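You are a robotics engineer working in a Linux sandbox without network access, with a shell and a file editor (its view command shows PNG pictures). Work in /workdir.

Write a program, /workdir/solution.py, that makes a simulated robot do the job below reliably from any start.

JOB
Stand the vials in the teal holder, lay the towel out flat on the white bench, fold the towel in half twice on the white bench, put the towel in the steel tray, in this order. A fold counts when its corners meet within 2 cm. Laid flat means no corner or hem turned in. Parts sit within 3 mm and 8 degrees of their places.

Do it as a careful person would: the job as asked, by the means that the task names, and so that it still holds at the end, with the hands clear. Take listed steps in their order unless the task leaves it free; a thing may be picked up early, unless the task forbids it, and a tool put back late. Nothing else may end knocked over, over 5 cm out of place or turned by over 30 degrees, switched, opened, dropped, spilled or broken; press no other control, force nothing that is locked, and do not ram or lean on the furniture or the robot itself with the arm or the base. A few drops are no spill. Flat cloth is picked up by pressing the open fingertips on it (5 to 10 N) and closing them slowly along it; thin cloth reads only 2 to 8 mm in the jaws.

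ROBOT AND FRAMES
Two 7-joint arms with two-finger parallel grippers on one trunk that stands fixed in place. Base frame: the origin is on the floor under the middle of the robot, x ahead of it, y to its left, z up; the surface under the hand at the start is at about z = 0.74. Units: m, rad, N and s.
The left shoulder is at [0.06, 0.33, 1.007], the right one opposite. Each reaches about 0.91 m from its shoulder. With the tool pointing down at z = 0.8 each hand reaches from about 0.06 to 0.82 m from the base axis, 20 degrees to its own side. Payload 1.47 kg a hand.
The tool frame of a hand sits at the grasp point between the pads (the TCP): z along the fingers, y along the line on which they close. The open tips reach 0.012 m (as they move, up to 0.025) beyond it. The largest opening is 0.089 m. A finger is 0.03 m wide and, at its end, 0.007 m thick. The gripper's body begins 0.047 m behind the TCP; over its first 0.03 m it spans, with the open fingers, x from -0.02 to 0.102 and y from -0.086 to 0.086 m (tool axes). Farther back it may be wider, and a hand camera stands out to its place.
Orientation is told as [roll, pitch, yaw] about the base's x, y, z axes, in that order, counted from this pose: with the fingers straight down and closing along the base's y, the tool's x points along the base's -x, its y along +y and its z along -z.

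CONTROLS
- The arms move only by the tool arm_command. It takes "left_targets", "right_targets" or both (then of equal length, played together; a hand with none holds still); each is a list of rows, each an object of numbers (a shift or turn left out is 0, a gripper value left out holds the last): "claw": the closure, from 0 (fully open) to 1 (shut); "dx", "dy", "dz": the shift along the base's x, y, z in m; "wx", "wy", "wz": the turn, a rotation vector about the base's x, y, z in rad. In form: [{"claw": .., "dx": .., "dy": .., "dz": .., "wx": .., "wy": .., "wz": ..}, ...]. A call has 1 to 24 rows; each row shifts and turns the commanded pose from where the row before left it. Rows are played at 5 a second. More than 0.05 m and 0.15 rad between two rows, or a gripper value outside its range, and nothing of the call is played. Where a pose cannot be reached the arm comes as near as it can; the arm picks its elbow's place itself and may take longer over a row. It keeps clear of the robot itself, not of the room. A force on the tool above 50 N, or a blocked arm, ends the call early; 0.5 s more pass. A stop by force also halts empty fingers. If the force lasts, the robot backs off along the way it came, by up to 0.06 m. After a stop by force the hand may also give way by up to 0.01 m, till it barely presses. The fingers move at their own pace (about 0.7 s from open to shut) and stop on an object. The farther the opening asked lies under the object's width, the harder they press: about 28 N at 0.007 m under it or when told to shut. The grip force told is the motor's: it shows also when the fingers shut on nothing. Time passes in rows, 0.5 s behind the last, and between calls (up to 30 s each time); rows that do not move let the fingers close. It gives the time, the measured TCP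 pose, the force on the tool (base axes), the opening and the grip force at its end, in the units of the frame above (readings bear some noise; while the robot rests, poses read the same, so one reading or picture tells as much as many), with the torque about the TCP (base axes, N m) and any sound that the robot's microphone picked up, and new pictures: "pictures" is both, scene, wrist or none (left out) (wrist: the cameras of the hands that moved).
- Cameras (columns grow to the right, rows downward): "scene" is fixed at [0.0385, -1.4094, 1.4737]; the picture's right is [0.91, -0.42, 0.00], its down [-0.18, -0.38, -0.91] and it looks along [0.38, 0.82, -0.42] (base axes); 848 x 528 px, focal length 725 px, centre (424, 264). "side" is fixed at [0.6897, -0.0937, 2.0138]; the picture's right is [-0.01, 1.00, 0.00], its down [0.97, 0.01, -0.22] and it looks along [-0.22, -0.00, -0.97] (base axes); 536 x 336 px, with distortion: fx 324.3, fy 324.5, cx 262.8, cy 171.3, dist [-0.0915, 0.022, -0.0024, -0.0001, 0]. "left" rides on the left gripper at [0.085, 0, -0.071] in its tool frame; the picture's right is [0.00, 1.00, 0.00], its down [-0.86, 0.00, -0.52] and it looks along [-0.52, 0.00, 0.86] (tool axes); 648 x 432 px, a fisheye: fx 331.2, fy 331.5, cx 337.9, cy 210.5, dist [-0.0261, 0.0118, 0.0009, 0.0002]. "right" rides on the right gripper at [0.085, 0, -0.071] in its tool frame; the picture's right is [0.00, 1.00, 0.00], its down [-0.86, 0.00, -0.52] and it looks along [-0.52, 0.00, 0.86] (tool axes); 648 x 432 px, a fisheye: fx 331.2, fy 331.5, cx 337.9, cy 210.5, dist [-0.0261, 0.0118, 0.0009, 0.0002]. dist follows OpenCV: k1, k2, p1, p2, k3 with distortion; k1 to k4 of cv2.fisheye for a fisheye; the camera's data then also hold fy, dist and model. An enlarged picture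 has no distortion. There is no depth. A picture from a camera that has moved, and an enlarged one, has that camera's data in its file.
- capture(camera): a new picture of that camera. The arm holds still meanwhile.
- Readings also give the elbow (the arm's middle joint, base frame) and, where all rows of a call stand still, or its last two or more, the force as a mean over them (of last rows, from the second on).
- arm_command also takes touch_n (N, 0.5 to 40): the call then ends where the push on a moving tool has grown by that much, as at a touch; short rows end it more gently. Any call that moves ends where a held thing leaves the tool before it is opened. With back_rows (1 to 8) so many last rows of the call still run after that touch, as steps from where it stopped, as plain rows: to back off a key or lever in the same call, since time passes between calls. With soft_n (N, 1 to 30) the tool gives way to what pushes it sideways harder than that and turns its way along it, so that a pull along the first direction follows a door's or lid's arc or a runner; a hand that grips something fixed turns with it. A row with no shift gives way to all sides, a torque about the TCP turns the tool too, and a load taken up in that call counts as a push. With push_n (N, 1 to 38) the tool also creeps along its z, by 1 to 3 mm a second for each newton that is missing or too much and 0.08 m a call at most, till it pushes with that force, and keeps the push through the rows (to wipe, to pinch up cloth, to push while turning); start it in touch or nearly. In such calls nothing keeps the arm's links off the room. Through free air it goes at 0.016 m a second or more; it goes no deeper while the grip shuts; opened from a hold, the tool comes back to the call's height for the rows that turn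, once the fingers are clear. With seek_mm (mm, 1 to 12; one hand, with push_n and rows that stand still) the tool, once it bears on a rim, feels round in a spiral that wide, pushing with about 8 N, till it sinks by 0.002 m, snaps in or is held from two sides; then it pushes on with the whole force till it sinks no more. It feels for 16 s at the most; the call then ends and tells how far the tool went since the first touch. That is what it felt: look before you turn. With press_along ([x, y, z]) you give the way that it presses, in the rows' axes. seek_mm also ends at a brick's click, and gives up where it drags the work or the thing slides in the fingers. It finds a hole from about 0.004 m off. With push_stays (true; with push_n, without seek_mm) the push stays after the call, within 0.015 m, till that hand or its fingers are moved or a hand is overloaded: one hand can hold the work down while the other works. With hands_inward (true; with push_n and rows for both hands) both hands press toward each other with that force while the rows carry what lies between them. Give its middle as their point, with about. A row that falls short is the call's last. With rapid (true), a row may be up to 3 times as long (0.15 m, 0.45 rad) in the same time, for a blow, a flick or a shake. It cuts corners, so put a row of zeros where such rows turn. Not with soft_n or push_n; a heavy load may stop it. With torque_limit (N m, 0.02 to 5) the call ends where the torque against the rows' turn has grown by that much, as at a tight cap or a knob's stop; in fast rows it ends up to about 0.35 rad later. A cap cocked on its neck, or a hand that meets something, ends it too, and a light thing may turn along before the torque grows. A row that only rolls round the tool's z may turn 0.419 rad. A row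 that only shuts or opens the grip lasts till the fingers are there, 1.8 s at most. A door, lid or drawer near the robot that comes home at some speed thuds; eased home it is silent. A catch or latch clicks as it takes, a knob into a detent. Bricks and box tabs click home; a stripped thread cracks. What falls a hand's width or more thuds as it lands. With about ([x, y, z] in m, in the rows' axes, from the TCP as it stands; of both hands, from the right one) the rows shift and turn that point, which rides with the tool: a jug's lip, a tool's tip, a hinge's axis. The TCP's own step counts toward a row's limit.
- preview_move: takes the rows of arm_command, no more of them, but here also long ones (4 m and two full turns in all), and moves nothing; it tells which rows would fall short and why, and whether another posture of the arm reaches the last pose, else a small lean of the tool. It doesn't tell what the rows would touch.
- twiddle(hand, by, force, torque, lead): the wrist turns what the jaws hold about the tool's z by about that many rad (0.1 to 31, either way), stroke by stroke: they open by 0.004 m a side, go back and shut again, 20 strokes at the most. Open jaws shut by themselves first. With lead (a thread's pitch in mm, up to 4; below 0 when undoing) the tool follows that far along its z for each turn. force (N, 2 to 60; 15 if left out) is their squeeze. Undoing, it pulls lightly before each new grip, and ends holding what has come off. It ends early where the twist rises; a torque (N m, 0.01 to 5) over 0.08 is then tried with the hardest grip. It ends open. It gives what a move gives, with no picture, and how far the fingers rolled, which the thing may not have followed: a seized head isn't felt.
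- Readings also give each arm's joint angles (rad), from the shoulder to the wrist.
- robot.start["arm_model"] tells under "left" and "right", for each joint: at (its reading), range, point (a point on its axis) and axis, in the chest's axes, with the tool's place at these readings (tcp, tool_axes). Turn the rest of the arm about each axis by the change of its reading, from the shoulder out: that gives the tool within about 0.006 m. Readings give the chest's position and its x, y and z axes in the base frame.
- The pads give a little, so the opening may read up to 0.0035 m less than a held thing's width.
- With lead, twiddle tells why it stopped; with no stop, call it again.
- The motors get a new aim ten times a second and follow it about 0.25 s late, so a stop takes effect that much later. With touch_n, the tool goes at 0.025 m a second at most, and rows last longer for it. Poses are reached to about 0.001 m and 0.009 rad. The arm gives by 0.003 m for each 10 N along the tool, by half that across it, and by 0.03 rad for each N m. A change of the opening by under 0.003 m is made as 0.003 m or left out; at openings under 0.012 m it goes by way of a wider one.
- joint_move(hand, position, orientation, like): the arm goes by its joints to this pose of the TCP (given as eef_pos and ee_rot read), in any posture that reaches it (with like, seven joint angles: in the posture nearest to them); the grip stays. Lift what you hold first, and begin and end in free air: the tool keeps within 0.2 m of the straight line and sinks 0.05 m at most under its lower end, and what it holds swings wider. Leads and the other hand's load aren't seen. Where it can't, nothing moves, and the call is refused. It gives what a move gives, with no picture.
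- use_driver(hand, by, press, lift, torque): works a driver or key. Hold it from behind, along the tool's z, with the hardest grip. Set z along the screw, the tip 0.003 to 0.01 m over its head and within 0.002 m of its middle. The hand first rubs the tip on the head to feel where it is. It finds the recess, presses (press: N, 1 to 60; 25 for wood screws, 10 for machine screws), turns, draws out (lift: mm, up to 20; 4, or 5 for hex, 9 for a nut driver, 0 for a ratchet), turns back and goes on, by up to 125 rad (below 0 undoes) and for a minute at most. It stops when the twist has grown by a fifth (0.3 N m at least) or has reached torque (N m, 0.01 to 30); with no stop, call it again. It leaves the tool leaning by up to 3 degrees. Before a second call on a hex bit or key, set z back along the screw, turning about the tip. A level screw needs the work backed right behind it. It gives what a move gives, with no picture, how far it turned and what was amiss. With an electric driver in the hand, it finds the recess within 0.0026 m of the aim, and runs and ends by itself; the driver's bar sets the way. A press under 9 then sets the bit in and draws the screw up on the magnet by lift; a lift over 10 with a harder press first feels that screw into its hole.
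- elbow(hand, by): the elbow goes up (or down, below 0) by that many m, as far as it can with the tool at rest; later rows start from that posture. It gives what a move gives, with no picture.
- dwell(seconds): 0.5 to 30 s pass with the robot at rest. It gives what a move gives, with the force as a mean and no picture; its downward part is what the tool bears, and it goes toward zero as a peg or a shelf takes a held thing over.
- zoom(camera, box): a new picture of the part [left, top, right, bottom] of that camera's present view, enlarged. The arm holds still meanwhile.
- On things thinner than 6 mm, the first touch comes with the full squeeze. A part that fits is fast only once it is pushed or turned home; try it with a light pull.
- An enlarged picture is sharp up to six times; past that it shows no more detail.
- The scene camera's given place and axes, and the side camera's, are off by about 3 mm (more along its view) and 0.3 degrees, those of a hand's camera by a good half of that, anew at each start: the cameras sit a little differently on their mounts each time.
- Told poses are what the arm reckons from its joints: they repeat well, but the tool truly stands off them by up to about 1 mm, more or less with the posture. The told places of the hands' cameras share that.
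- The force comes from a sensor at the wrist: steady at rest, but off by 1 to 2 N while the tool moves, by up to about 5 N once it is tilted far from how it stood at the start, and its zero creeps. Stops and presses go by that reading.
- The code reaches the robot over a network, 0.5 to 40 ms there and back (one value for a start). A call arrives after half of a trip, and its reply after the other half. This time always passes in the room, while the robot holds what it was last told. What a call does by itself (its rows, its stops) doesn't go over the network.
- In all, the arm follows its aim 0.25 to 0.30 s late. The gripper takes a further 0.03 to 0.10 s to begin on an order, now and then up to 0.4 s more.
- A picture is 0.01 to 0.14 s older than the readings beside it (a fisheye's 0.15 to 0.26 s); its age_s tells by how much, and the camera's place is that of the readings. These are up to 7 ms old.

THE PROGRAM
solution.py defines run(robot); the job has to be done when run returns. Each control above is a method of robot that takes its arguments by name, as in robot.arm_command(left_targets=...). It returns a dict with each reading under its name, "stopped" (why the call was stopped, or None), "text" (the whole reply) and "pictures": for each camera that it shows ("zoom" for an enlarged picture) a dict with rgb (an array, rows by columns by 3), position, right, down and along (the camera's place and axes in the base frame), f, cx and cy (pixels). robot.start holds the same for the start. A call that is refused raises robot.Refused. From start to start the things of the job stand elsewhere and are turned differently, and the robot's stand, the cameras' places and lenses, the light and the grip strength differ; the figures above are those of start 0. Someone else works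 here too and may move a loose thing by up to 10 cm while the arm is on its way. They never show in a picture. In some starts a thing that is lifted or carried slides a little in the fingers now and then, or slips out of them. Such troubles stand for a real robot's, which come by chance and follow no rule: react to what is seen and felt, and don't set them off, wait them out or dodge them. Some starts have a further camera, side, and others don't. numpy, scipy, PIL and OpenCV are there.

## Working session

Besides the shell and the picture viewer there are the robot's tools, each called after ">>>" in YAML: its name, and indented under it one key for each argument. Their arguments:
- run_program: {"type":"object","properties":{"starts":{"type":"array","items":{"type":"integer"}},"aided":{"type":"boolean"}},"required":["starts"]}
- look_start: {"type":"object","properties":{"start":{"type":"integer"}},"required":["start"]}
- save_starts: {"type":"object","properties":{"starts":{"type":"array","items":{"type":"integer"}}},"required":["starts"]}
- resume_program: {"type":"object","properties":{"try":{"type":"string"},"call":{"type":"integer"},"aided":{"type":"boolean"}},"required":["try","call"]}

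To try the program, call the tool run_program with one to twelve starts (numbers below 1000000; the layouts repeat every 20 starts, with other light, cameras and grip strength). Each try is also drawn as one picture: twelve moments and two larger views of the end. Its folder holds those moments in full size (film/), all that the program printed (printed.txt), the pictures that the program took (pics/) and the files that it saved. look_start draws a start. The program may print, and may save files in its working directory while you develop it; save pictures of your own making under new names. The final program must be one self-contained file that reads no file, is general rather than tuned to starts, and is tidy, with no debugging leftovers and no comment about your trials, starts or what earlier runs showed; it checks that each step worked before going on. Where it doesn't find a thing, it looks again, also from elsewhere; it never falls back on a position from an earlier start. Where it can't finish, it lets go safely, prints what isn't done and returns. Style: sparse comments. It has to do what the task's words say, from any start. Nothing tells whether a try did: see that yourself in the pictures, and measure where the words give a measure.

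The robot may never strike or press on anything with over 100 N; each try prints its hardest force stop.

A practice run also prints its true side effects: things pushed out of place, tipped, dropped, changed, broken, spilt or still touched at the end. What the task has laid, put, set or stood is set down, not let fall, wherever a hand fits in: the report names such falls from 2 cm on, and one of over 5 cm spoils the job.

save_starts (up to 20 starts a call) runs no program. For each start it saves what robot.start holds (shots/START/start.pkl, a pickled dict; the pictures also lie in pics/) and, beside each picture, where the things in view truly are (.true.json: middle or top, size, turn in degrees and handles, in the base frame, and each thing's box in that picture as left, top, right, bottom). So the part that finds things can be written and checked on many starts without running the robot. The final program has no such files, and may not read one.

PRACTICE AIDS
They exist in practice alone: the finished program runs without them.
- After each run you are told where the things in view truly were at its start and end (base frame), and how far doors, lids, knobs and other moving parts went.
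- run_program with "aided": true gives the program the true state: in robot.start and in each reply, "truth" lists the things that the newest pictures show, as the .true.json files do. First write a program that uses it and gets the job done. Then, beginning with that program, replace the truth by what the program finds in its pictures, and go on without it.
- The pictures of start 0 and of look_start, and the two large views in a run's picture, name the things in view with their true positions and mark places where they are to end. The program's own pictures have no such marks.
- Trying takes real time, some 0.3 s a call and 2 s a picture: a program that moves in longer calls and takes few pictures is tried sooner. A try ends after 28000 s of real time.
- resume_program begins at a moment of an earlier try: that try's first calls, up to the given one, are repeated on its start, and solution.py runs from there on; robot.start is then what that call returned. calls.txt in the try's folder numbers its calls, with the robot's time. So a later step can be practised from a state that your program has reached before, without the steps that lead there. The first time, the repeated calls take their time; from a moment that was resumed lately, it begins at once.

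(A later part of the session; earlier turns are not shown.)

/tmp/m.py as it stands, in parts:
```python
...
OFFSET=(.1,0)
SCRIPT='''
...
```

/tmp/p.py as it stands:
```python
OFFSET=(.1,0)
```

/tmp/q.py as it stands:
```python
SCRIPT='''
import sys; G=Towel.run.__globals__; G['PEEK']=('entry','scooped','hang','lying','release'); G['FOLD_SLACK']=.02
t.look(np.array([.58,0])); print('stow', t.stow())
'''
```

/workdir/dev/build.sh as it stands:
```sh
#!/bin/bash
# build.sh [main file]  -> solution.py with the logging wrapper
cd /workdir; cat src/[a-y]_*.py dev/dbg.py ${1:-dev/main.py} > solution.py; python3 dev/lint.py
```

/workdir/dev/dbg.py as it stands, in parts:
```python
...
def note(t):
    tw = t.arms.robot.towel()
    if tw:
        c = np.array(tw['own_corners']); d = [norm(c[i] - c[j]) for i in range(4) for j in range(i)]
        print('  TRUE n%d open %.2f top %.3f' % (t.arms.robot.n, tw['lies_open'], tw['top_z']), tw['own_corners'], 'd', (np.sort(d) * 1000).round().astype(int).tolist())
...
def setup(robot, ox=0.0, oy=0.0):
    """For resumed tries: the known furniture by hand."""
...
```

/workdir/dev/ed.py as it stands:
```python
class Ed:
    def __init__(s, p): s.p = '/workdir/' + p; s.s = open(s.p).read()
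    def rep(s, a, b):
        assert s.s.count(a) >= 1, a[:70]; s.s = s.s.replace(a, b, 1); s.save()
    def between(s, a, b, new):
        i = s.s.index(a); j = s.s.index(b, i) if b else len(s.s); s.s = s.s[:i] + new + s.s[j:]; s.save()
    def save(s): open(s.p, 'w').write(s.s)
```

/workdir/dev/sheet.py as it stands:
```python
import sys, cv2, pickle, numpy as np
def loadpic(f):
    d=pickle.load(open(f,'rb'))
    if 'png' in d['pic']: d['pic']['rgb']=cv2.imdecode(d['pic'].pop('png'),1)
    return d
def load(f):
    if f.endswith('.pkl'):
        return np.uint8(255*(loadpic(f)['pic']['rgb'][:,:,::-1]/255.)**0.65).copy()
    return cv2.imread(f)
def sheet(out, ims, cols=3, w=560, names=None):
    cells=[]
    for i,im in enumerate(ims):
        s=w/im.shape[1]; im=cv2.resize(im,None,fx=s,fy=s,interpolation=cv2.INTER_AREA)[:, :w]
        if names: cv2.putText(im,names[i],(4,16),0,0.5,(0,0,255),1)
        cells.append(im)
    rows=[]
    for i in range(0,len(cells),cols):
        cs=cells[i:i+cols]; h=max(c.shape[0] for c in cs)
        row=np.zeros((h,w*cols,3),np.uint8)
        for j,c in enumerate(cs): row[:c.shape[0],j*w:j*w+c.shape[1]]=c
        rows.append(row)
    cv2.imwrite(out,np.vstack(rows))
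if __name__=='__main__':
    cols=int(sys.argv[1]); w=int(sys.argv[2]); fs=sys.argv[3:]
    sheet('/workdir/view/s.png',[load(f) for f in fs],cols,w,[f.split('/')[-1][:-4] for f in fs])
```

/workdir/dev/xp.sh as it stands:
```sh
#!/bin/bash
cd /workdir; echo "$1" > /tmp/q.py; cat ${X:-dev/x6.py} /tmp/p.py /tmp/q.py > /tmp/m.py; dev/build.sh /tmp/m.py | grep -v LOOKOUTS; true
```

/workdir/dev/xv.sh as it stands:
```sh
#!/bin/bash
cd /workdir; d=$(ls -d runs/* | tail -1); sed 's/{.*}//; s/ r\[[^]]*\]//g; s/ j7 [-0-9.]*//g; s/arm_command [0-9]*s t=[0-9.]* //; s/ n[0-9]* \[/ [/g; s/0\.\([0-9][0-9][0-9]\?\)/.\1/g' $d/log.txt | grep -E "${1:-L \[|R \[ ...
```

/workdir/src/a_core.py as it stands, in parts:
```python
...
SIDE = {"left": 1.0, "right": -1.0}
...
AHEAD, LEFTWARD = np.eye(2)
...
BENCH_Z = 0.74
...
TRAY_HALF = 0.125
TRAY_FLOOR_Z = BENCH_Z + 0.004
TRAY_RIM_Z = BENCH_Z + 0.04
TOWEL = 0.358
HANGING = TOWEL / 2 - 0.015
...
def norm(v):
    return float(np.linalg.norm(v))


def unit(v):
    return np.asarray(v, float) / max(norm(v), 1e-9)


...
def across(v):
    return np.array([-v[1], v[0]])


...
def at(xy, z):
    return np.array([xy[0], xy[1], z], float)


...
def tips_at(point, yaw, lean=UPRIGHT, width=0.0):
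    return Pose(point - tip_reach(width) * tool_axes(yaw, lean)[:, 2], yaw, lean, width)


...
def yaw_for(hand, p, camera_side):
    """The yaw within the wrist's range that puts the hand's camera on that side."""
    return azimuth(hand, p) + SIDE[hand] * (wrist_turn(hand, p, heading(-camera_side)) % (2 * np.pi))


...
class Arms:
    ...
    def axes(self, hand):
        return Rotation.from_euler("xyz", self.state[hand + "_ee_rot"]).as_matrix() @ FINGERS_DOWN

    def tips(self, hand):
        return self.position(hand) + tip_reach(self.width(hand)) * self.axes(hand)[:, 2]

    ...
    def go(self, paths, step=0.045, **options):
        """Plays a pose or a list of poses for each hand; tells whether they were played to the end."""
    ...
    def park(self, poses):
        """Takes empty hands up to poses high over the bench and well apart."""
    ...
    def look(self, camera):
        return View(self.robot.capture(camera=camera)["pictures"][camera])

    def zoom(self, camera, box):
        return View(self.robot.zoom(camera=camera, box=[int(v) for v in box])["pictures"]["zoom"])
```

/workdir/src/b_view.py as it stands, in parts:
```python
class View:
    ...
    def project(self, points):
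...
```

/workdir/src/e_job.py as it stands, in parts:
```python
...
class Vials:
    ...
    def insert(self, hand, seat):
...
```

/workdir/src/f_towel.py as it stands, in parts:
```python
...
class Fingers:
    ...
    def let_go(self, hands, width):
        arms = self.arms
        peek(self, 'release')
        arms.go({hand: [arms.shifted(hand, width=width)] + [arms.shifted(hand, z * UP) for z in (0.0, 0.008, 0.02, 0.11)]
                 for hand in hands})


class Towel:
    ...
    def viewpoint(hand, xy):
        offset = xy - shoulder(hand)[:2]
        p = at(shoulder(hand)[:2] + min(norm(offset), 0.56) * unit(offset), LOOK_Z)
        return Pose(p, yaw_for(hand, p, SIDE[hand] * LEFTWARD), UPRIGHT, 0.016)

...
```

```bash
cd /workdir && W=200 dev/xv.sh | tail -n +12 | head -60; d=$(ls -d runs/* | tail -1); python3 dev/sheet.py 4 390 $(ls $d/p*zoom.pkl | head -12)
```

```text
  # widths [.004]
13 R [.5032,-.0635,.8062] F[-0.2,-0.2,-0.5] w.0040 g27 
  # pack corner [.4962 .1049] [.4948 .0924]
15 joint_move 12s t=237.9 L [.5901,.1218,.8574] F[-0.3,-0.3,-0.3] w.0155 g0 R [.5033,-.0637,.806] F[-0.4,-0.2,-0.4] w.0040 g28 
16 L [.4691,.0868,.8281] F[0.4,0.0,-0.2] w.0695 g0 
17 R [.503,-.0635,.8062] F[-0.3,-0.2,-0.6] w.0040 g28 
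18 L [.497,-.0049,.789] F[0.1,-0.4,-0.2] w.0695 g0 
  #   peek entry 19 [.0695, .004]
  #   TRUE n19 open .22 top .805 [[.665, .072, .752], [.652, .072, .764], [.657, .081, .742], [.66, .081, .744]] d [4, 13, 16, 18, 23, 24]
20 L [.5461,.027,.7853] F[0.0,0.1,-0.4] w.0695 g0 
21 L [.5422,.0412,.7854] F[-0.1,-0.2,-0.2] w.0700 g0 R [.4971,-.062,.7861] F[-0.4,-0.3,-0.4] w.0040 g27 
22 L [.5376,.0657,.7853] F[0.0,0.0,-0.3] w.0700 g0 
  #   peek scooped 23 [.07, .004]
  #   TRUE n23 open .23 top .790 [[.67, .071, .753], [.657, .072, .764], [.662, .08, .743], [.665, .08, .745]] d [4, 13, 16, 17, 22, 23]
24 L [.5136,.079,.7663] F[1.0,-1.6,3.2] w.0047 g28 
  # widths [.0047, .004]
25 L [.5228,-.1559,.9861] F[-0.1,-1.7,-0.5] w.0045 g28 R [.5147,-.2947,1.0013] F[-0.1,1.5,-0.1] w.0035 g28 
26 L [.5239,-.3437,.9848] F[0.2,-4.8,-1.0] w.0045 g28 R [.5254,-.4833,1.0019] F[-0.3,4.6,0.5] w.0035 g28 
  #   peek hang 28 [.0045, .0035]
  #   TRUE n28 open .07 top 1.006 [[.52, -.34, .827], [.529, -.33, .841], [.505, -.337, .835], [.505, -.334, .835]] d [3, 17, 18, 19, 25, 26]
  # tray seen True [ .527 -.415] [ .5216 -.4146]
30 L [.497,-.3432,.8357] F[0.1,-3.3,-0.7] w.0045 g28 R [.4825,-.4837,.8439] F[0.3,2.9,0.2] w.0040 g28 
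31 L [.4526,-.3439,.7834] F[-0.4,-4.1,1.0] w.0045 g28 R [.4356,-.4833,.7815] F[0.8,4.1,1.6] w.0035 g28 
  #   peek release 33 [.0045, .0035]
  #   TRUE n33 open .22 top .803 [[.581, -.313, .757], [.573, -.317, .767], [.552, -.301, .749], [.577, -.316, .747]] d [11, 13, 20, 29, 32, 32]
34 L [.4533,-.3415,.8914] F[-0.3,-0.1,-0.2] w.0295 g0 R [.4355,-.4839,.8914] F[-0.3,-0.1,-0.5] w.0295 g0 
35 L [.4472,-.0727,1.1406] F[-0.2,-0.1,-0.5] w.0155 g0 R [.5198,-.4498,1.1375] F[-0.3,-0.2,-0.1] w.0155 g0 
  # cloth share .265 whole 1 ragged .010 sides [.19  .178 .188 .185] missing [.01  .004 .011 .003] quad [[.583, -.302], [.395, -.327], [.41, -.504], [.597, -.487]]
  #   TRUE n37 open .26 top .773 [[.582, -.313, .755], [.574, -.316, .764], [.552, -.301, .75], [.577, -.316, .748]] d [9, 12, 16, 29, 30, 33]
  #   peek lying 38 [.0155, .0155]
  #   TRUE n38 open .26 top .773 [[.582, -.313, .755], [.574, -.316, .764], [.552, -.301, .75], [.577, -.316, .748]] d [9, 12, 16, 29, 30, 33]
  # stow False
```

View /workdir/view/s.png

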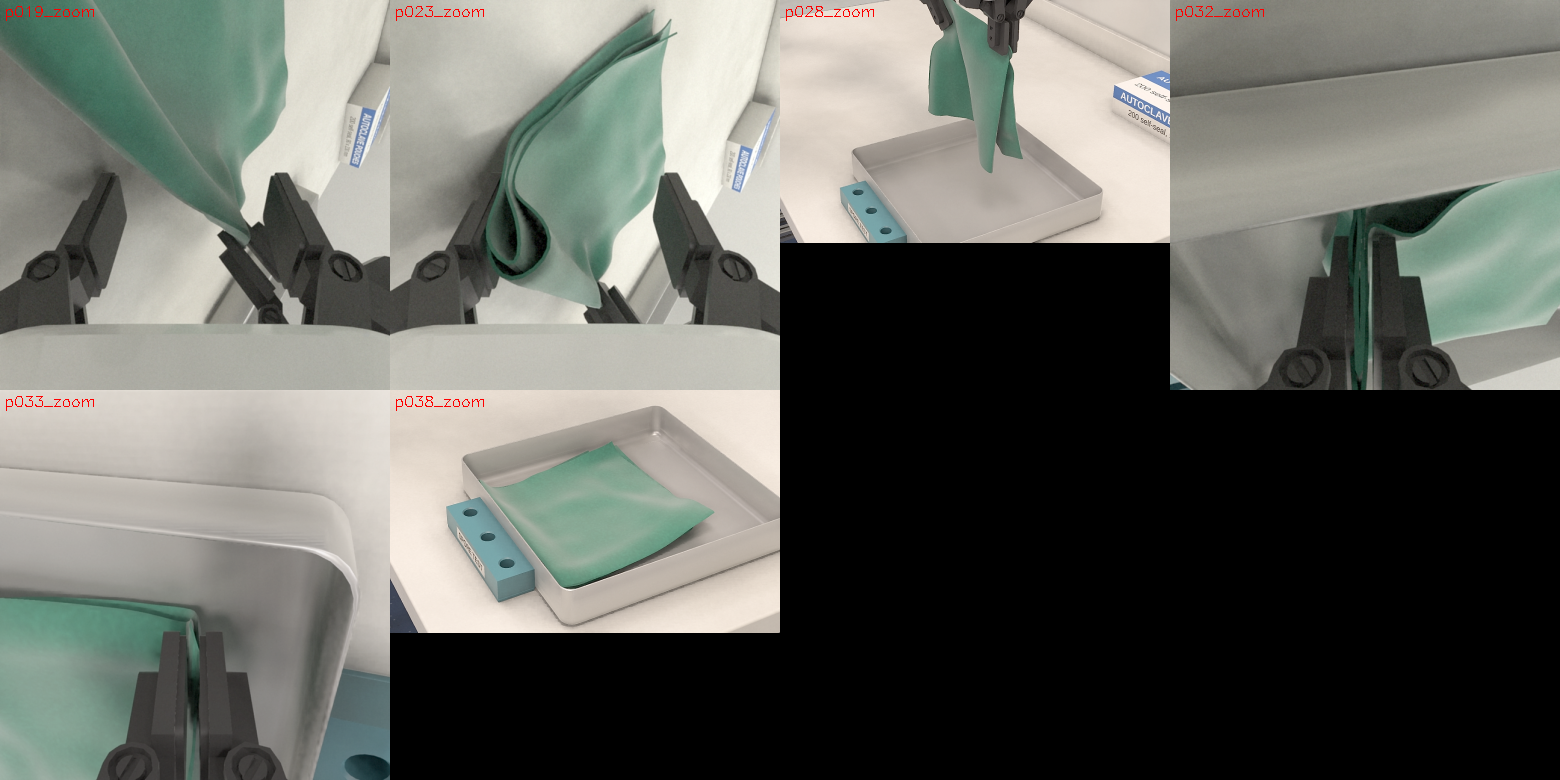

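```bash
cd /workdir && d=$(ls -d runs/* | tail -1); ls $d/*.pkl | tail -9; grep -E '^(24|25|26|30|31) ' $d/log.txt | cut -c1-260; python3 dev/sheet.py 2 780 $d/p028_zoom.pkl $d/p029_right.pkl $d/p027_scene.pkl $d/p038_zoom.pkl
```

```text
runs/064_start364/p023_zoom.pkl
runs/064_start364/p027_scene.pkl
runs/064_start364/p028_zoom.pkl
runs/064_start364/p029_right.pkl
runs/064_start364/p032_zoom.pkl
runs/064_start364/p033_zoom.pkl
runs/064_start364/p036_left.pkl
runs/064_start364/p037_right.pkl
runs/064_start364/p038_zoom.pkl
24 arm_command 7s t=252.4 L n8 [0.5136,0.079,0.7663] r[0.81,0.0,-2.1] F[1.0,-1.6,3.2] w0.0047 g28 j7 1.39 
25 arm_command 30s t=257.8 L n24 [0.5228,-0.1559,0.9861] r[0.03,-0.4,-1.63] F[-0.1,-1.7,-0.5] w0.0045 g28 j7 2.38 R n24 [0.5147,-0.2947,1.0013] r[0.0,0.0,1.52] F[-0.1,1.5,-0.1] w0.0035 g28 j7 1.69 
26 arm_command 9s t=259.9 L n8 [0.5239,-0.3437,0.9848] r[0.19,-0.61,-1.63] F[0.2,-4.8,-1.0] w0.0045 g28 j7 2.58 R n8 [0.5254,-0.4833,1.0019] r[0.0,-0.0,1.57] F[-0.3,4.6,0.5] w0.0035 g28 j7 1.24 
30 arm_command 31s t=265.5 L n24 [0.497,-0.3432,0.8357] r[0.21,-0.41,-1.61] F[0.1,-3.3,-0.7] w0.0045 g28 j7 2.72 R n24 [0.4825,-0.4837,0.8439] r[-0.18,0.01,1.58] F[0.3,2.9,0.2] w0.0040 g28 j7 1.10 
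31 arm_command 10s t=267.2 L n6 [0.4526,-0.3439,0.7834] r[0.3,-0.37,-1.62] F[-0.4,-4.1,1.0] w0.0045 g28 j7 2.96 R n6 [0.4356,-0.4833,0.7815] r[-0.28,0.0,1.57] F[0.8,4.1,1.6] w0.0035 g28 j7 0.62 
```

View /workdir/view/s.png

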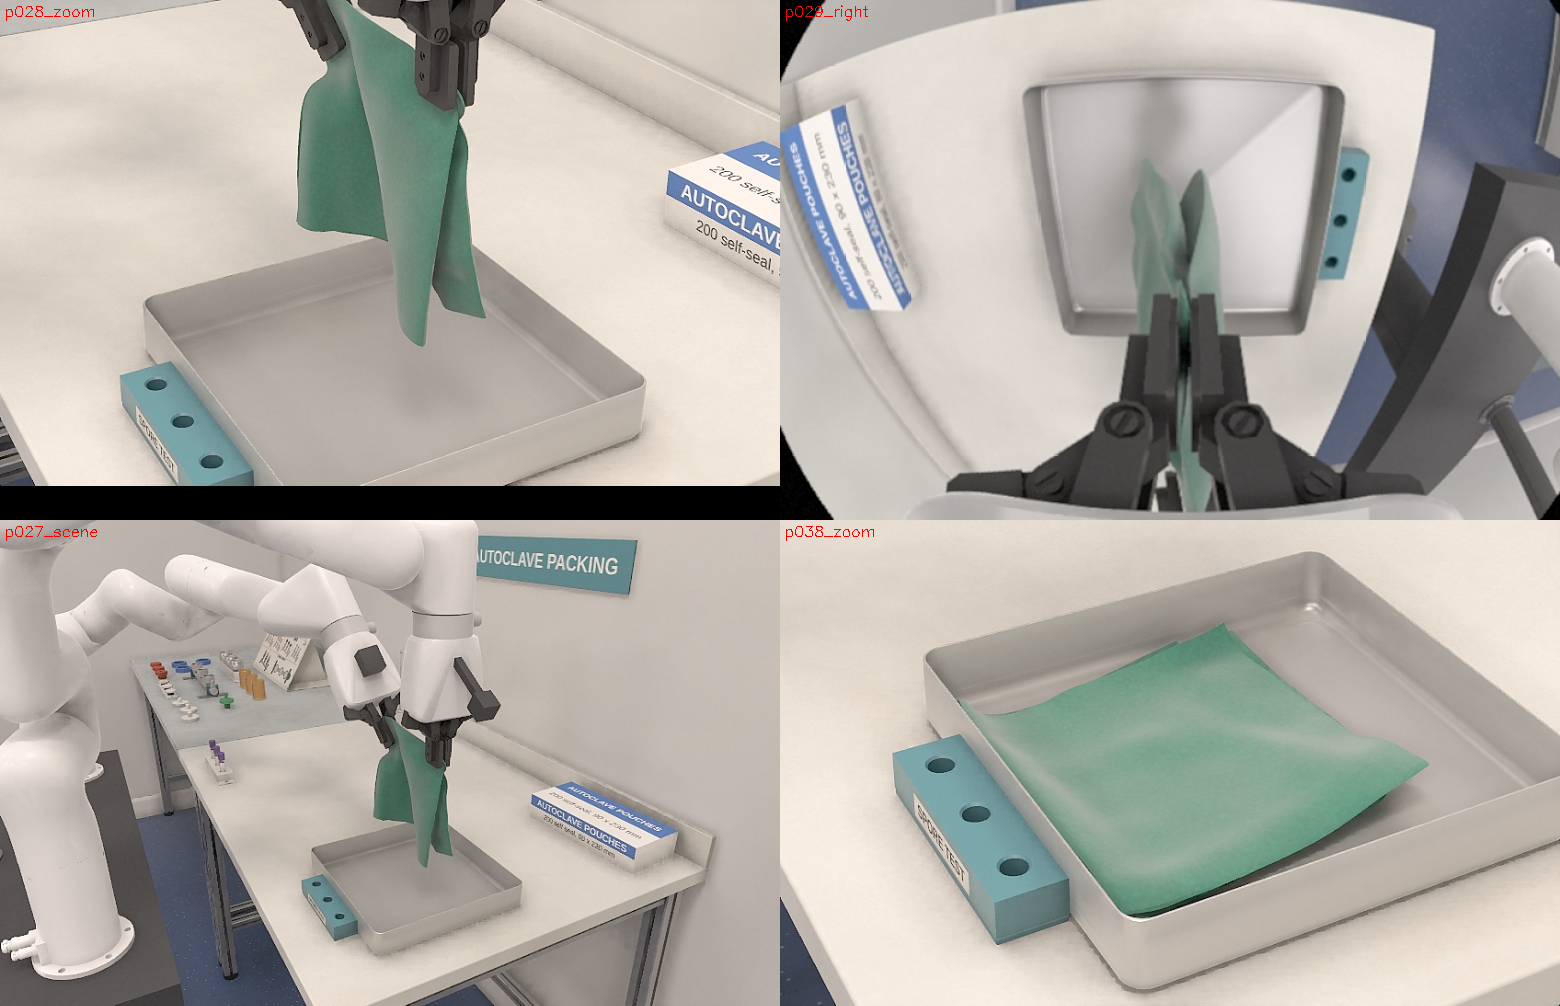

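```bash
cd /workdir; for d in runs/056*; do echo $d; sed -n '/== stow/,$p' $d/log.txt | grep -E 'widths|TRUE' | sed 's/\[\[.*\]\] d/d/' | cut -c1-110 | tr '\n' ' ' | sed 's/  #   TRUE//g; s/open [0-9.]* top//g'; echo; grep -B3 '== stow' $d/log.txt | head -3 | cut -c1-200; done
```

```text
runs/056_start360
 n111  0.792 d [4, 9, 10, 15, 16, 16]   # widths [0.0101, 0.0036]  n114  0.995 d [29, 30, 112, 113, 124, 128]  n121  0.780 d [7, 84, 124, 126, 126, 128]  n122  0.780 d [7, 84, 124, 126, 126, 128] 
100 zoom 2s {'camera': 'scene','box': [343,200,496,328]} [[0.68,0.085,0.748],[0.67,0.092,0.754],[0.673,0.09,0.741],[0.676,0.092,0.743]] open 0.26 top 0.757
  #   peek lying 100 [0.0155, 0.0164]
  #   TRUE n100 open 0.26 top 0.757 [[0.68, 0.085, 0.748], [0.67, 0.092, 0.754], [0.673, 0.09, 0.741], [0.676, 0.092, 0.743]] d [4, 9, 11, 13, 13, 14]
runs/056_start361
 n129  0.799 d [15, 16, 18, 101, 107, 118]   # widths [0.0024, 0.0044]  n139  0.801 d [12, 16, 18, 105, 109, 121]   # widths [0.0044, 0.0044]  n142  1.005 d [15, 27, 35, 75, 80, 94]  n145  1.004 d [17, 21, 30, 76, 78, 94]  n152  0.769 d [10, 22, 23, 23, 26, 42]  n153  0.769 d [10, 22, 23, 23, 26, 42] 
118 zoom 2s {'camera': 'scene','box': [374,190,529,320]} [[0.65,0.113,0.752],[0.566,0.048,0.744],[0.638,0.114,0.741],[0.655,0.119,0.741]] open 0.27 top 0.772
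  #   peek lying 118 [0.0156, 0.0144]
  #   TRUE n118 open 0.27 top 0.772 [[0.65, 0.113, 0.752], [0.566, 0.048, 0.744], [0.638, 0.114, 0.741], [0.655, 0.119, 0.741]] d [13, 16, 18, 98, 107, 114]
runs/056_start362
 n109  0.788 d [2, 12, 18, 19, 20, 20]   # widths [0.0039, 0.0044]  n112  0.991 d [9, 11, 17, 23, 25, 27]  n119  0.761 d [7, 10, 12, 16, 19, 20]  n120  0.761 d [7, 10, 12, 16, 19, 20] 
97 zoom 1s {'camera': 'scene','box': [358,205,526,344]} [[0.677,0.089,0.75],[0.669,0.092,0.757],[0.657,0.098,0.741],[0.659,0.1,0.742]] open 0.25 top 0.761
  #   peek lying 97 [0.0156, 0.0145]
  #   TRUE n97 open 0.25 top 0.761 [[0.677, 0.089, 0.75], [0.669, 0.092, 0.757], [0.657, 0.098, 0.741], [0.659, 0.1, 0.742]] d [3, 11, 20, 21, 23, 24]
runs/056_start364
 n133  0.780 d [4, 11, 14, 33, 34, 36]   # widths [0.0025, 0.002]  n142  0.789 d [4, 11, 15, 30, 32, 34]   # widths [0.006, 0.0047]  n145  0.995 d [7, 15, 17, 24, 31, 38]  n152  0.765 d [5, 9, 10, 14, 17, 22]  n153  0.765 d [5, 9, 10, 14, 17, 22] 
122 zoom 1s {'camera': 'scene','box': [302,225,438,338]} [[0.682,0.087,0.751],[0.669,0.089,0.764],[0.673,0.094,0.742],[0.676,0.095,0.745]] open 0.27 top 0.764
  #   peek lying 122 [0.0155, 0.0145]
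  #   TRUE n122 open 0.27 top 0.764 [[0.682, 0.087, 0.751], [0.669, 0.089, 0.764], [0.673, 0.094, 0.742], [0.676, 0.095, 0.745]] d [4, 12, 15, 18, 21, 23]
runs/056_start365
 n111  0.787 d [4, 14, 16, 16, 17, 20]   # widths [0.0108, 0.0037]  n114  0.995 d [28, 34, 142, 142, 158, 161]  n121  0.795 d [12, 84, 101, 101, 143, 149]  n122  0.795 d [12, 84, 101, 101, 143, 149] 
100 zoom 1s {'camera': 'scene','box': [332,221,484,347]} [[0.675,0.085,0.747],[0.665,0.09,0.752],[0.662,0.095,0.741],[0.663,0.099,0.742]] open 0.27 top 0.762
  #   peek lying 100 [0.0156, 0.0145]
  #   TRUE n100 open 0.27 top 0.762 [[0.675, 0.085, 0.747], [0.665, 0.09, 0.752], [0.662, 0.095, 0.741], [0.663, 0.099, 0.742]] d [4, 12, 12, 14, 17, 19]
runs/056_start366
 n131  0.795 d [19, 20, 22, 34, 36, 44]   # widths [0.0045, 0.0035]  n134  0.999 d [22, 38, 39, 53, 59, 86]  n137  1.000 d [23, 37, 39, 55, 61, 87]  n144  0.777 d [13, 26, 33, 34, 42, 58]  n145  0.777 d [13, 26, 33, 34, 42, 58] 
119 zoom 1s {'camera': 'scene','box': [146,262,343,426]} [[0.672,0.1,0.748],[0.647,0.107,0.755],[0.665,0.085,0.741],[0.65,0.115,0.741]] open 0.26 top 0.783
  #   peek lying 119 [0.0155, 0.0145]
  #   TRUE n119 open 0.26 top 0.783 [[0.672, 0.1, 0.748], [0.647, 0.107, 0.755], [0.665, 0.085, 0.741], [0.65, 0.115, 0.741]] d [16, 18, 27, 28, 32, 34]
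runs/056_start367
 n111  0.789 d [2, 11, 11, 26, 28, 28]   # widths [0.0024, 0.0041]  n120  0.791 d [2, 11, 12, 34, 36, 37]   # widths [0.0031, 0.0041]  n123  0.994 d [4, 15, 18, 41, 43, 48]  n130  0.768 d [5, 12, 16, 37, 40, 40]  n131  0.768 d [5, 12, 16, 37, 40, 40] 
99 zoom 1s {'camera': 'scene','box': [422,211,553,320]} [[0.669,0.102,0.748],[0.662,0.102,0.759],[0.662,0.102,0.741],[0.66,0.105,0.742]] open 0.26 top 0.759
  #   peek lying 99 [0.0156, 0.0144]
  #   TRUE n99 open 0.26 top 0.759 [[0.669, 0.102, 0.748], [0.662, 0.102, 0.759], [0.662, 0.102, 0.741], [0.66, 0.105, 0.742]] d [4, 10, 11, 13, 17, 18]
runs/056_start371

runs/056_start375

runs/056_start379
 n117  0.787 d [12, 12, 14, 21, 25, 26]   # widths [0.0065, 0.0065]  n120  0.992 d [30, 30, 40, 41, 58, 73]  n127  0.772 d [19, 23, 28, 28, 30, 44]  n128  0.772 d [19, 23, 28, 28, 30, 44] 
106 zoom 2s {'camera': 'scene','box': [317,239,468,365]} [[0.665,0.134,0.752],[0.659,0.132,0.766],[0.655,0.129,0.741],[0.662,0.14,0.744]] open 0.24 top 0.766
  #   peek lying 106 [0.016, 0.0164]
  #   TRUE n106 open 0.24 top 0.766 [[0.665, 0.134, 0.752], [0.659, 0.132, 0.766], [0.655, 0.129, 0.741], [0.662, 0.14, 0.744]] d [10, 13, 15, 16, 24, 25]
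runs/056_start383
 n109  0.787 d [3, 13, 13, 15, 20, 21]   # widths [0.0026, 0.0038]  n118  0.789 d [4, 14, 15, 15, 22, 23]   # widths [0.0109, 0.0038]  n121  0.993 d [8, 15, 19, 23, 28, 30]  n128  0.769 d [4, 18, 22, 25, 39, 43]  n129  0.769 d [4, 18, 22, 25, 39, 43] 
97 zoom 1s {'camera': 'scene','box': [344,232,496,359]} [[0.673,0.098,0.745],[0.664,0.104,0.752],[0.655,0.11,0.741],[0.656,0.113,0.742]] open 0.26 top 0.761
  #   peek lying 97 [0.0157, 0.0144]
  #   TRUE n97 open 0.26 top 0.761 [[0.673, 0.098, 0.745], [0.664, 0.104, 0.752], [0.655, 0.11, 0.741], [0.656, 0.113, 0.742]] d [3, 13, 15, 16, 22, 23]
runs/056_start388
 n128  0.788 d [5, 11, 14, 15, 16, 19]   # widths [0.01, 0.0044]  n131  0.995 d [24, 37, 127, 141, 162, 177]  n138  0.790 d [25, 73, 79, 96, 151, 169]  n139  0.790 d [25, 73, 79, 96, 151, 169] 
117 zoom 1s {'camera': 'scene','box': [278,219,430,346]} [[0.673,0.095,0.746],[0.665,0.098,0.758],[0.655,0.093,0.744],[0.659,0.094,0.746]] open 0.26 top 0.763
  #   peek lying 117 [0.0156, 0.0164]
  #   TRUE n117 open 0.26 top 0.763 [[0.673, 0.095, 0.746], [0.665, 0.098, 0.758], [0.655, 0.093, 0.744], [0.659, 0.094, 0.746]] d [5, 14, 14, 15, 18, 18]
```

```bash
cd /workdir && cat > dev/x12.py <<'E'

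def run(robot):
    global PEEK
    r, a, b, t = setup(robot, *OFFSET); f = t.fingers; PEEK = ()
    scene = a.look('scene')
    def z(p, R=0.11):
        p = np.array(p); u = scene.project(p); k = R * scene.focal[0] / norm(p - scene.origin)
        a.zoom('scene', [u[0] - 1.2 * k, u[1] - .75 * k, u[0] + 1.2 * k, u[1] + .75 * k]); note(t)
    def zh(h): a.zoom(h, [338 - 200, 255 - 120, 338 + 200, 255 + 130]); note(t)
    def hand_over(toe=.35, h=.05, fw=.025):
        L, R = a.tips('left'), a.tips('right'); left = unit((L - .017 * a.axes('left')[:, 2] - R)[:2]); way = -across(left); apart = (L - R)[:2] @ left
        base = R[:2] + fw * way
        def P(hand, s, h, tilt, w=None): return tips_at(at(base + s * left, BENCH_Z + h), yaw_for(hand, base, SIDE[hand] * left), .1 * way + tilt * left)._replace(width=w)
        a.go({'left': P('left', apart - .002, h, -toe), 'right': P('right', 0, h + .013, .1)}, step=.01); mid = at(base + .08 * left, .78); z(mid)
        s = apart - .07
        a.go({'right': [P('right', 0, h + .013, .1, .045)] * 2}); zh('right'); z(mid)
        a.go({'right': [P('right', s, h, .1)] * 2}, step=.01); zh('right')
        a.go({'right': [P('right', s, h, .1, w) for w in (.03, .015, 0, 0)]})
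        f.let_go(['left'], .04); a.park({'left': t.viewpoint('left', base + [0, .25])}); z(mid)
        return base + s * left, way
    def lay(p, way, tilt=.3):
        c = b.tray.centre; top = TRAY_RIM_Z + HANGING + .02
        def P(xy, zz, lean=0., way=AHEAD): return tips_at(at(xy, zz), yaw_for('right', xy, -across(way)), lean * way + .1 * across(way))
        a.go({'right': [P(p + .04 * way, BENCH_Z + .11, 0, way), P(p + .07 * way, top, 0, way), P(c, top), P(c, top)]}, .025); z(at(c, .88), .15); zh('right')
        tail = c + TOWEL / 4 * AHEAD; H = HANGING - .012
        knots = ((-0.035, H + 0.012), (-0.028, H), (0.015, H - 0.012), (0.06, H - 0.042), (0.115, 0.06), (H - 0.016, 0.02), (H - .008, 0.012))
        path = [P(tail - s * AHEAD, TRAY_FLOOR_Z + h, tilt * (1 - h / knots[0][1])) for s, h in knots]
        a.go({'right': path[:4]}, .015); z(at(c + [.05, 0], .8), .13)
        a.go({'right': path[4:]}, .015); z(at(c, .76), .14)
        f.let_go(['right'], .03); t.look(c, TRAY_FLOOR_Z + .004); z(at(c, .76), .14)
    exec(SCRIPT, dict(globals(), **locals()))
E
X=dev/x12.py dev/xp.sh "SCRIPT='''
t.look(np.array([.58,0]))
if t.pick_up_pack(): lay(*hand_over())
'''"
```

```text
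(no output)
```

>>> resume_program:
  try: "056_start364"
  call: 122
  aided: true

```text
start 364: the program ran to its end; ended at 282 s after 46 calls; force stops 0; side effects: none; picture: runs/065_start364/film.png
truly, at the start (base frame, m): spore vial middle [0.361, 0.24, 0.774], turned -90.0 degrees; spore vial middle [0.361, 0.195, 0.774], turned -90.0 degrees; spore vial middle [0.361, 0.15, 0.774], turned -90.0 degrees; towel middle [0.573, 0.19, 0.761], its own corners [[0.573, 0.168, 0.741], [0.523, 0.067, 0.75], [0.646, 0.221, 0.741], [0.596, 0.336, 0.741]], 24% lying open; white bench top [0.643, -0.105, 0.74], turned -90.0 degrees; tray top [0.527, -0.415, 0.744], turned -90.0 degrees; steel tray middle [0.509, -0.415, 0.76], turned -90.0 degrees
truly, at the end (base frame, m): spore vial middle [0.361, 0.24, 0.774], turned -90.0 degrees; spore vial middle [0.361, 0.195, 0.774], turned -90.0 degrees; spore vial middle [0.361, 0.15, 0.774], turned -90.0 degrees; towel middle [0.515, -0.4, 0.749], its own corners [[0.599, -0.311, 0.761], [0.603, -0.329, 0.77], [0.554, -0.31, 0.745], [0.559, -0.317, 0.745]], 26% lying open; white bench top [0.643, -0.105, 0.74], turned -90.0 degrees; tray top [0.527, -0.415, 0.744], turned -90.0 degrees; steel tray middle [0.509, -0.415, 0.76], turned -90.0 degrees
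```

```bash
cd /workdir && W=200 dev/xv.sh | tail -n +12 | head -60; d=$(ls -d runs/* | tail -1); python3 dev/sheet.py 4 390 $(ls $d/p*zoom.pkl | head -12)
```

```text
  # widths [.004]
13 R [.503,-.0632,.8066] F[-0.4,-0.2,-0.6] w.0035 g28 
  # pack corner [.497  .1038] [.4981 .0928]
15 joint_move 12s t=237.4 L [.5936,.1226,.8575] F[0.1,-0.3,-0.1] w.0155 g0 R [.5032,-.0633,.8063] F[-0.3,-0.2,-0.3] w.0035 g28 
16 L [.4717,.0855,.8278] F[0.3,0.4,-0.6] w.0695 g0 
17 R [.5036,-.0634,.8059] F[-0.1,-0.4,-0.4] w.0035 g28 
18 L [.4994,-.0061,.7892] F[0.1,0.0,-0.4] w.0695 g0 
19 L [.5495,.0268,.7847] F[-0.4,-0.5,-0.3] w.0695 g0 
20 L [.5452,.0414,.7848] F[0.1,-0.2,-0.4] w.0695 g0 R [.4976,-.061,.7871] F[-0.3,-0.2,-0.2] w.0035 g28 
21 L [.5409,.0658,.7849] F[0.1,-0.4,-0.6] w.0695 g0 
22 L [.5173,.0795,.7657] F[0.7,-1.7,2.8] w.0053 g28 
  # widths [.0053, .0035]
23 L [.5446,.0754,.8126] F[-0.4,-1.3,-0.4] w.0045 g28 R [.5227,-.0631,.8254] F[-0.1,0.6,-0.2] w.0035 g28 
  #   TRUE n24 open .18 top .837 [[.652, .089, .752], [.64, .089, .764], [.642, .097, .742], [.645, .098, .745]] d [4, 13, 16, 17, 22, 23]
25 R [.5227,-.0631,.8254] F[-0.2,-0.4,-0.2] w.0455 g0 
  #   TRUE n26 open .18 top .837 [[.652, .089, .752], [.64, .089, .764], [.642, .097, .742], [.645, .098, .745]] d [4, 13, 16, 17, 22, 23]
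  #   TRUE n27 open .18 top .837 [[.652, .089, .752], [.64, .089, .764], [.642, .097, .742], [.645, .098, .745]] d [4, 13, 16, 17, 22, 23]
28 R [.5314,-.0028,.8118] F[-0.3,-0.2,-0.3] w.0455 g0 
  #   TRUE n29 open .18 top .837 [[.652, .089, .752], [.64, .089, .764], [.642, .097, .742], [.645, .098, .745]] d [4, 13, 16, 17, 22, 23]
30 R [.5313,-.0027,.8118] F[-0.4,0.2,-0.3] w.0040 g28 
31 L [.5448,.0761,.9223] F[0.2,0.1,-0.7] w.0395 g0 
32 L [.5283,.1894,1.14] F[0.0,-0.2,0.0] w.0155 g0 
  #   TRUE n33 open .18 top .834 [[.652, .089, .752], [.64, .089, .764], [.642, .097, .742], [.646, .098, .745]] d [5, 13, 16, 17, 22, 23]
34 R [.5289,-.3929,.9864] F[-0.6,-0.2,-0.3] w.0040 g27 
35 R [.5242,-.417,.9862] F[-0.1,-0.4,-0.6] w.0040 g28 
  #   TRUE n36 open .07 top 1.005 [[.542, -.33, .821], [.553, -.342, .829], [.505, -.329, .828], [.516, -.335, .823]] d [13, 18, 27, 38, 38, 50]
  #   TRUE n37 open .07 top 1.005 [[.536, -.33, .82], [.547, -.341, .828], [0.5, -.331, .828], [.512, -.336, .823]] d [14, 17, 25, 36, 37, 48]
38 R [.5518,-.4174,.8764] F[-0.2,-0.4,-0.5] w.0040 g28 
  #   TRUE n39 open .13 top .896 [[.62, -.323, .745], [.63, -.326, .751], [.549, -.324, .745], [.554, -.329, .745]] d [7, 12, 66, 71, 76, 81]
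40 R [.4639,-.4171,.7774] F[0.0,-0.3,0.9] w.0045 g28 
  #   TRUE n41 open .22 top .798 [[.599, -.311, .759], [.604, -.331, .771], [.554, -.31, .745], [.559, -.317, .745]] d [9, 24, 43, 47, 54, 60]
42 R [.4635,-.4167,.8869] F[-0.3,-0.1,-0.6] w.0305 g0 
43 L [.4506,-.0703,1.1394] F[-0.4,0.2,-0.4] w.0155 g0 R [.5247,-.4501,1.1375] F[-0.1,-0.1,-0.3] w.0165 g0 
  # cloth share .254 whole 1 ragged .006 sides [.177 .18  .184 .182] missing [.002 .005 .004 .006] quad [[.423, -.321], [.431, -.497], [.611, -.485], [.603, -.301]]
  #   TRUE n45 open .26 top .770 [[.599, -.311, .761], [.603, -.329, .77], [.554, -.31, .745], [.559, -.317, .745]] d [9, 21, 43, 48, 52, 58]
  #   TRUE n46 open .26 top .770 [[.599, -.311, .761], [.603, -.329, .77], [.554, -.31, .745], [.559, -.317, .745]] d [9, 21, 43, 48, 52, 58]
```

View /workdir/view/s.png

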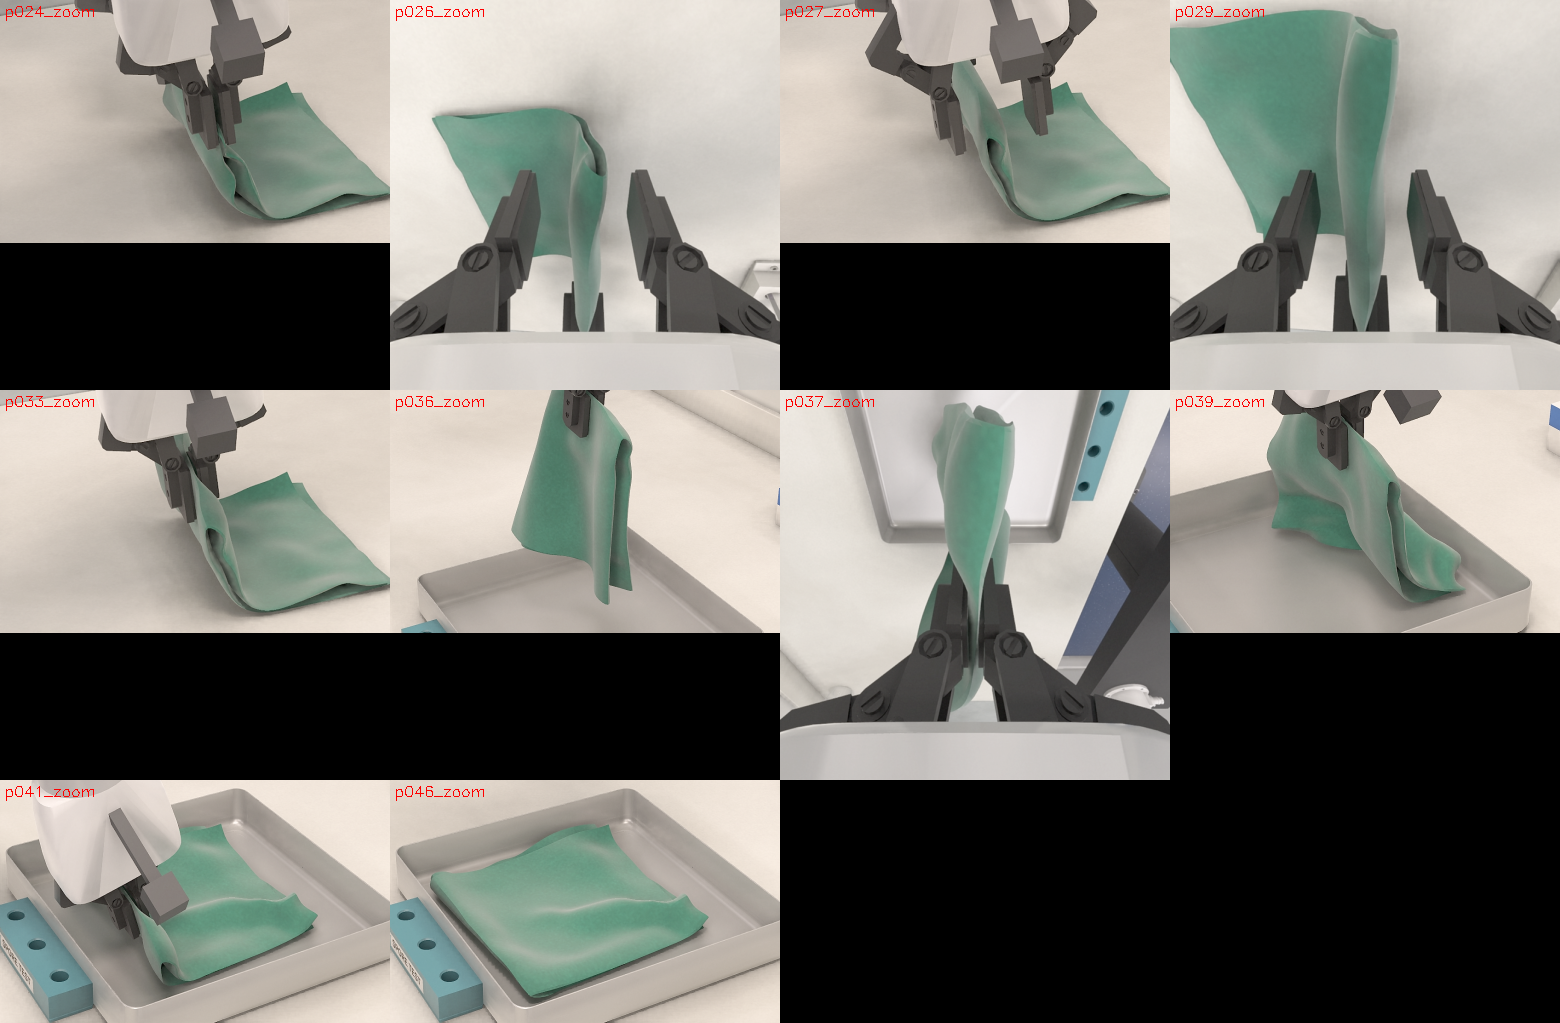

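```bash
cd /workdir; python3 - <<'E'
import sys; sys.path.insert(0,'dev')
from ed import Ed
e=Ed('dev/x12.py')
e.between("        a.go({'right': [P(p + .04","        f.let_go(['right']",'''        rim = c + TRAY_HALF * AHEAD
        knots = ((-.035, .18), (-.035, .128), (0, .125), (.04, .117), (.075, .095), (.11, .06), (.15, .015), (.178, -.016), (.187, -.024))
        path = [P(rim - s * AHEAD, TRAY_RIM_Z + h, np.interp(s, (0, .1), (0, tilt))) for s, h in knots]
        a.go({'right': [P(p + .04 * way, BENCH_Z + .11, 0, way), P(p + .07 * way, top, 0, way), path[0]]}, .025)
        for i, j in ((0, 3), (3, 5), (5, 6), (6, 9)): a.go({'right': path[i:j]}, .012); z(at(c + [.06, 0], .8), .13)
''')
E
X=dev/x12.py dev/xp.sh "$(cat /tmp/q.py)"
```

```text
(no output)
```

>>> resume_program:
  try: "056_start364"
  call: 122
  aided: true

```text
start 364: the program ran to its end; ended at 285 s after 48 calls; force stops 0; side effects: none; picture: runs/066_start364/film.png
truly, at the start (base frame, m): spore vial middle [0.361, 0.24, 0.774], turned -90.0 degrees; spore vial middle [0.361, 0.195, 0.774], turned -90.0 degrees; spore vial middle [0.361, 0.15, 0.774], turned -90.0 degrees; towel middle [0.573, 0.19, 0.761], its own corners [[0.573, 0.168, 0.741], [0.523, 0.067, 0.75], [0.646, 0.221, 0.741], [0.596, 0.336, 0.741]], 24% lying open; white bench top [0.643, -0.105, 0.74], turned -90.0 degrees; tray top [0.527, -0.415, 0.744], turned -90.0 degrees; steel tray middle [0.509, -0.415, 0.76], turned -90.0 degrees
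truly, at the end (base frame, m): spore vial middle [0.361, 0.24, 0.774], turned -90.0 degrees; spore vial middle [0.361, 0.195, 0.774], turned -90.0 degrees; spore vial middle [0.361, 0.15, 0.774], turned -90.0 degrees; towel middle [0.51, -0.403, 0.747], its own corners [[0.597, -0.316, 0.756], [0.589, -0.32, 0.765], [0.579, -0.308, 0.745], [0.592, -0.314, 0.747]], 27% lying open; white bench top [0.643, -0.105, 0.74], turned -90.0 degrees; tray top [0.527, -0.415, 0.744], turned -90.0 degrees; steel tray middle [0.509, -0.415, 0.76], turned -90.0 degrees
```

```bash
cd /workdir && W=200 dev/xv.sh | tail -n 22; d=$(ls -d runs/* | tail -1); python3 dev/sheet.py 3 520 $(ls $d/p*zoom.pkl | tail -6)
```

```text
  #   TRUE n27 open .18 top .832 [[.648, .089, .752], [.637, .088, .763], [.639, .097, .742], [.642, .098, .744]] d [4, 13, 16, 16, 22, 23]
28 R [.5291,-.0036,.8111] F[-0.2,-0.2,-0.2] w.0447 g0 
  #   TRUE n29 open .18 top .832 [[.648, .089, .753], [.637, .088, .763], [.639, .097, .742], [.642, .098, .744]] d [4, 14, 15, 16, 22, 23]
30 R [.529,-.0034,.8112] F[-0.3,0.4,-0.2] w.0045 g28 
31 L [.5383,.0739,.9233] F[-0.5,-0.2,-0.3] w.0395 g0 
32 L [.5285,.1865,1.1406] F[0.1,-0.2,-0.3] w.0155 g0 
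  #   TRUE n33 open .18 top .830 [[.649, .089, .753], [.637, .088, .763], [.639, .097, .742], [.642, .098, .745]] d [4, 14, 16, 17, 21, 23]
34 R [.6801,-.3941,.9822] F[-0.4,-0.2,-0.4] w.0045 g28 
35 R [.6841,-.4182,.9826] F[-0.4,-0.5,-0.8] w.0045 g28 
36 R [.6492,-.4177,.9266] F[-0.2,-0.1,-0.7] w.0045 g28 
  #   TRUE n37 open .08 top .943 [[.663, -.318, .764], [.674, -.329, .77], [.616, -.331, .767], [.634, -.327, .77]] d [17, 19, 31, 40, 49, 58]
38 R [.5691,-.418,.8967] F[-0.2,-0.2,-0.5] w.0045 g28 
  #   TRUE n39 open .15 top .913 [[.656, -.312, .782], [.651, -.315, .792], [.623, -.337, .745], [.63, -.34, .745]] d [8, 12, 53, 56, 57, 59]
40 R [.5326,-.4182,.8613] F[-0.2,0.0,-0.4] w.0045 g28 
  #   TRUE n41 open .14 top .877 [[.603, -.308, .749], [.598, -.312, .759], [.58, -.307, .746], [.596, -.31, .749]] d [7, 10, 12, 17, 23, 23]
42 R [.4556,-.4178,.7773] F[0.0,-0.4,0.2] w.0045 g28 
  #   TRUE n43 open .23 top .794 [[.598, -.316, .755], [.59, -.32, .764], [.579, -.308, .745], [.592, -.314, .748]] d [9, 13, 15, 17, 23, 25]
44 R [.454,-.4183,.8865] F[-0.5,0.1,-0.7] w.0295 g0 
45 L [.4508,-.0724,1.1403] F[-0.3,0.1,0.0] w.0155 g0 R [.5236,-.4504,1.1377] F[-0.4,-0.1,0.0] w.0155 g0 
  # cloth share .256 whole 1 ragged .002 sides [.188 .179 .177 .182] missing [.004 .005 .003 .003] quad [[.599, -.311], [.411, -.321], [.427, -.499], [.603, -.493]]
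  #   TRUE n47 open .27 top .765 [[.597, -.316, .756], [.589, -.32, .765], [.579, -.308, .745], [.592, -.314, .747]] d [10, 13, 14, 19, 23, 25]
  #   TRUE n48 open .27 top .765 [[.597, -.316, .756], [.589, -.32, .765], [.579, -.308, .745], [.592, -.314, .747]] d [10, 13, 14, 19, 23, 25]
```

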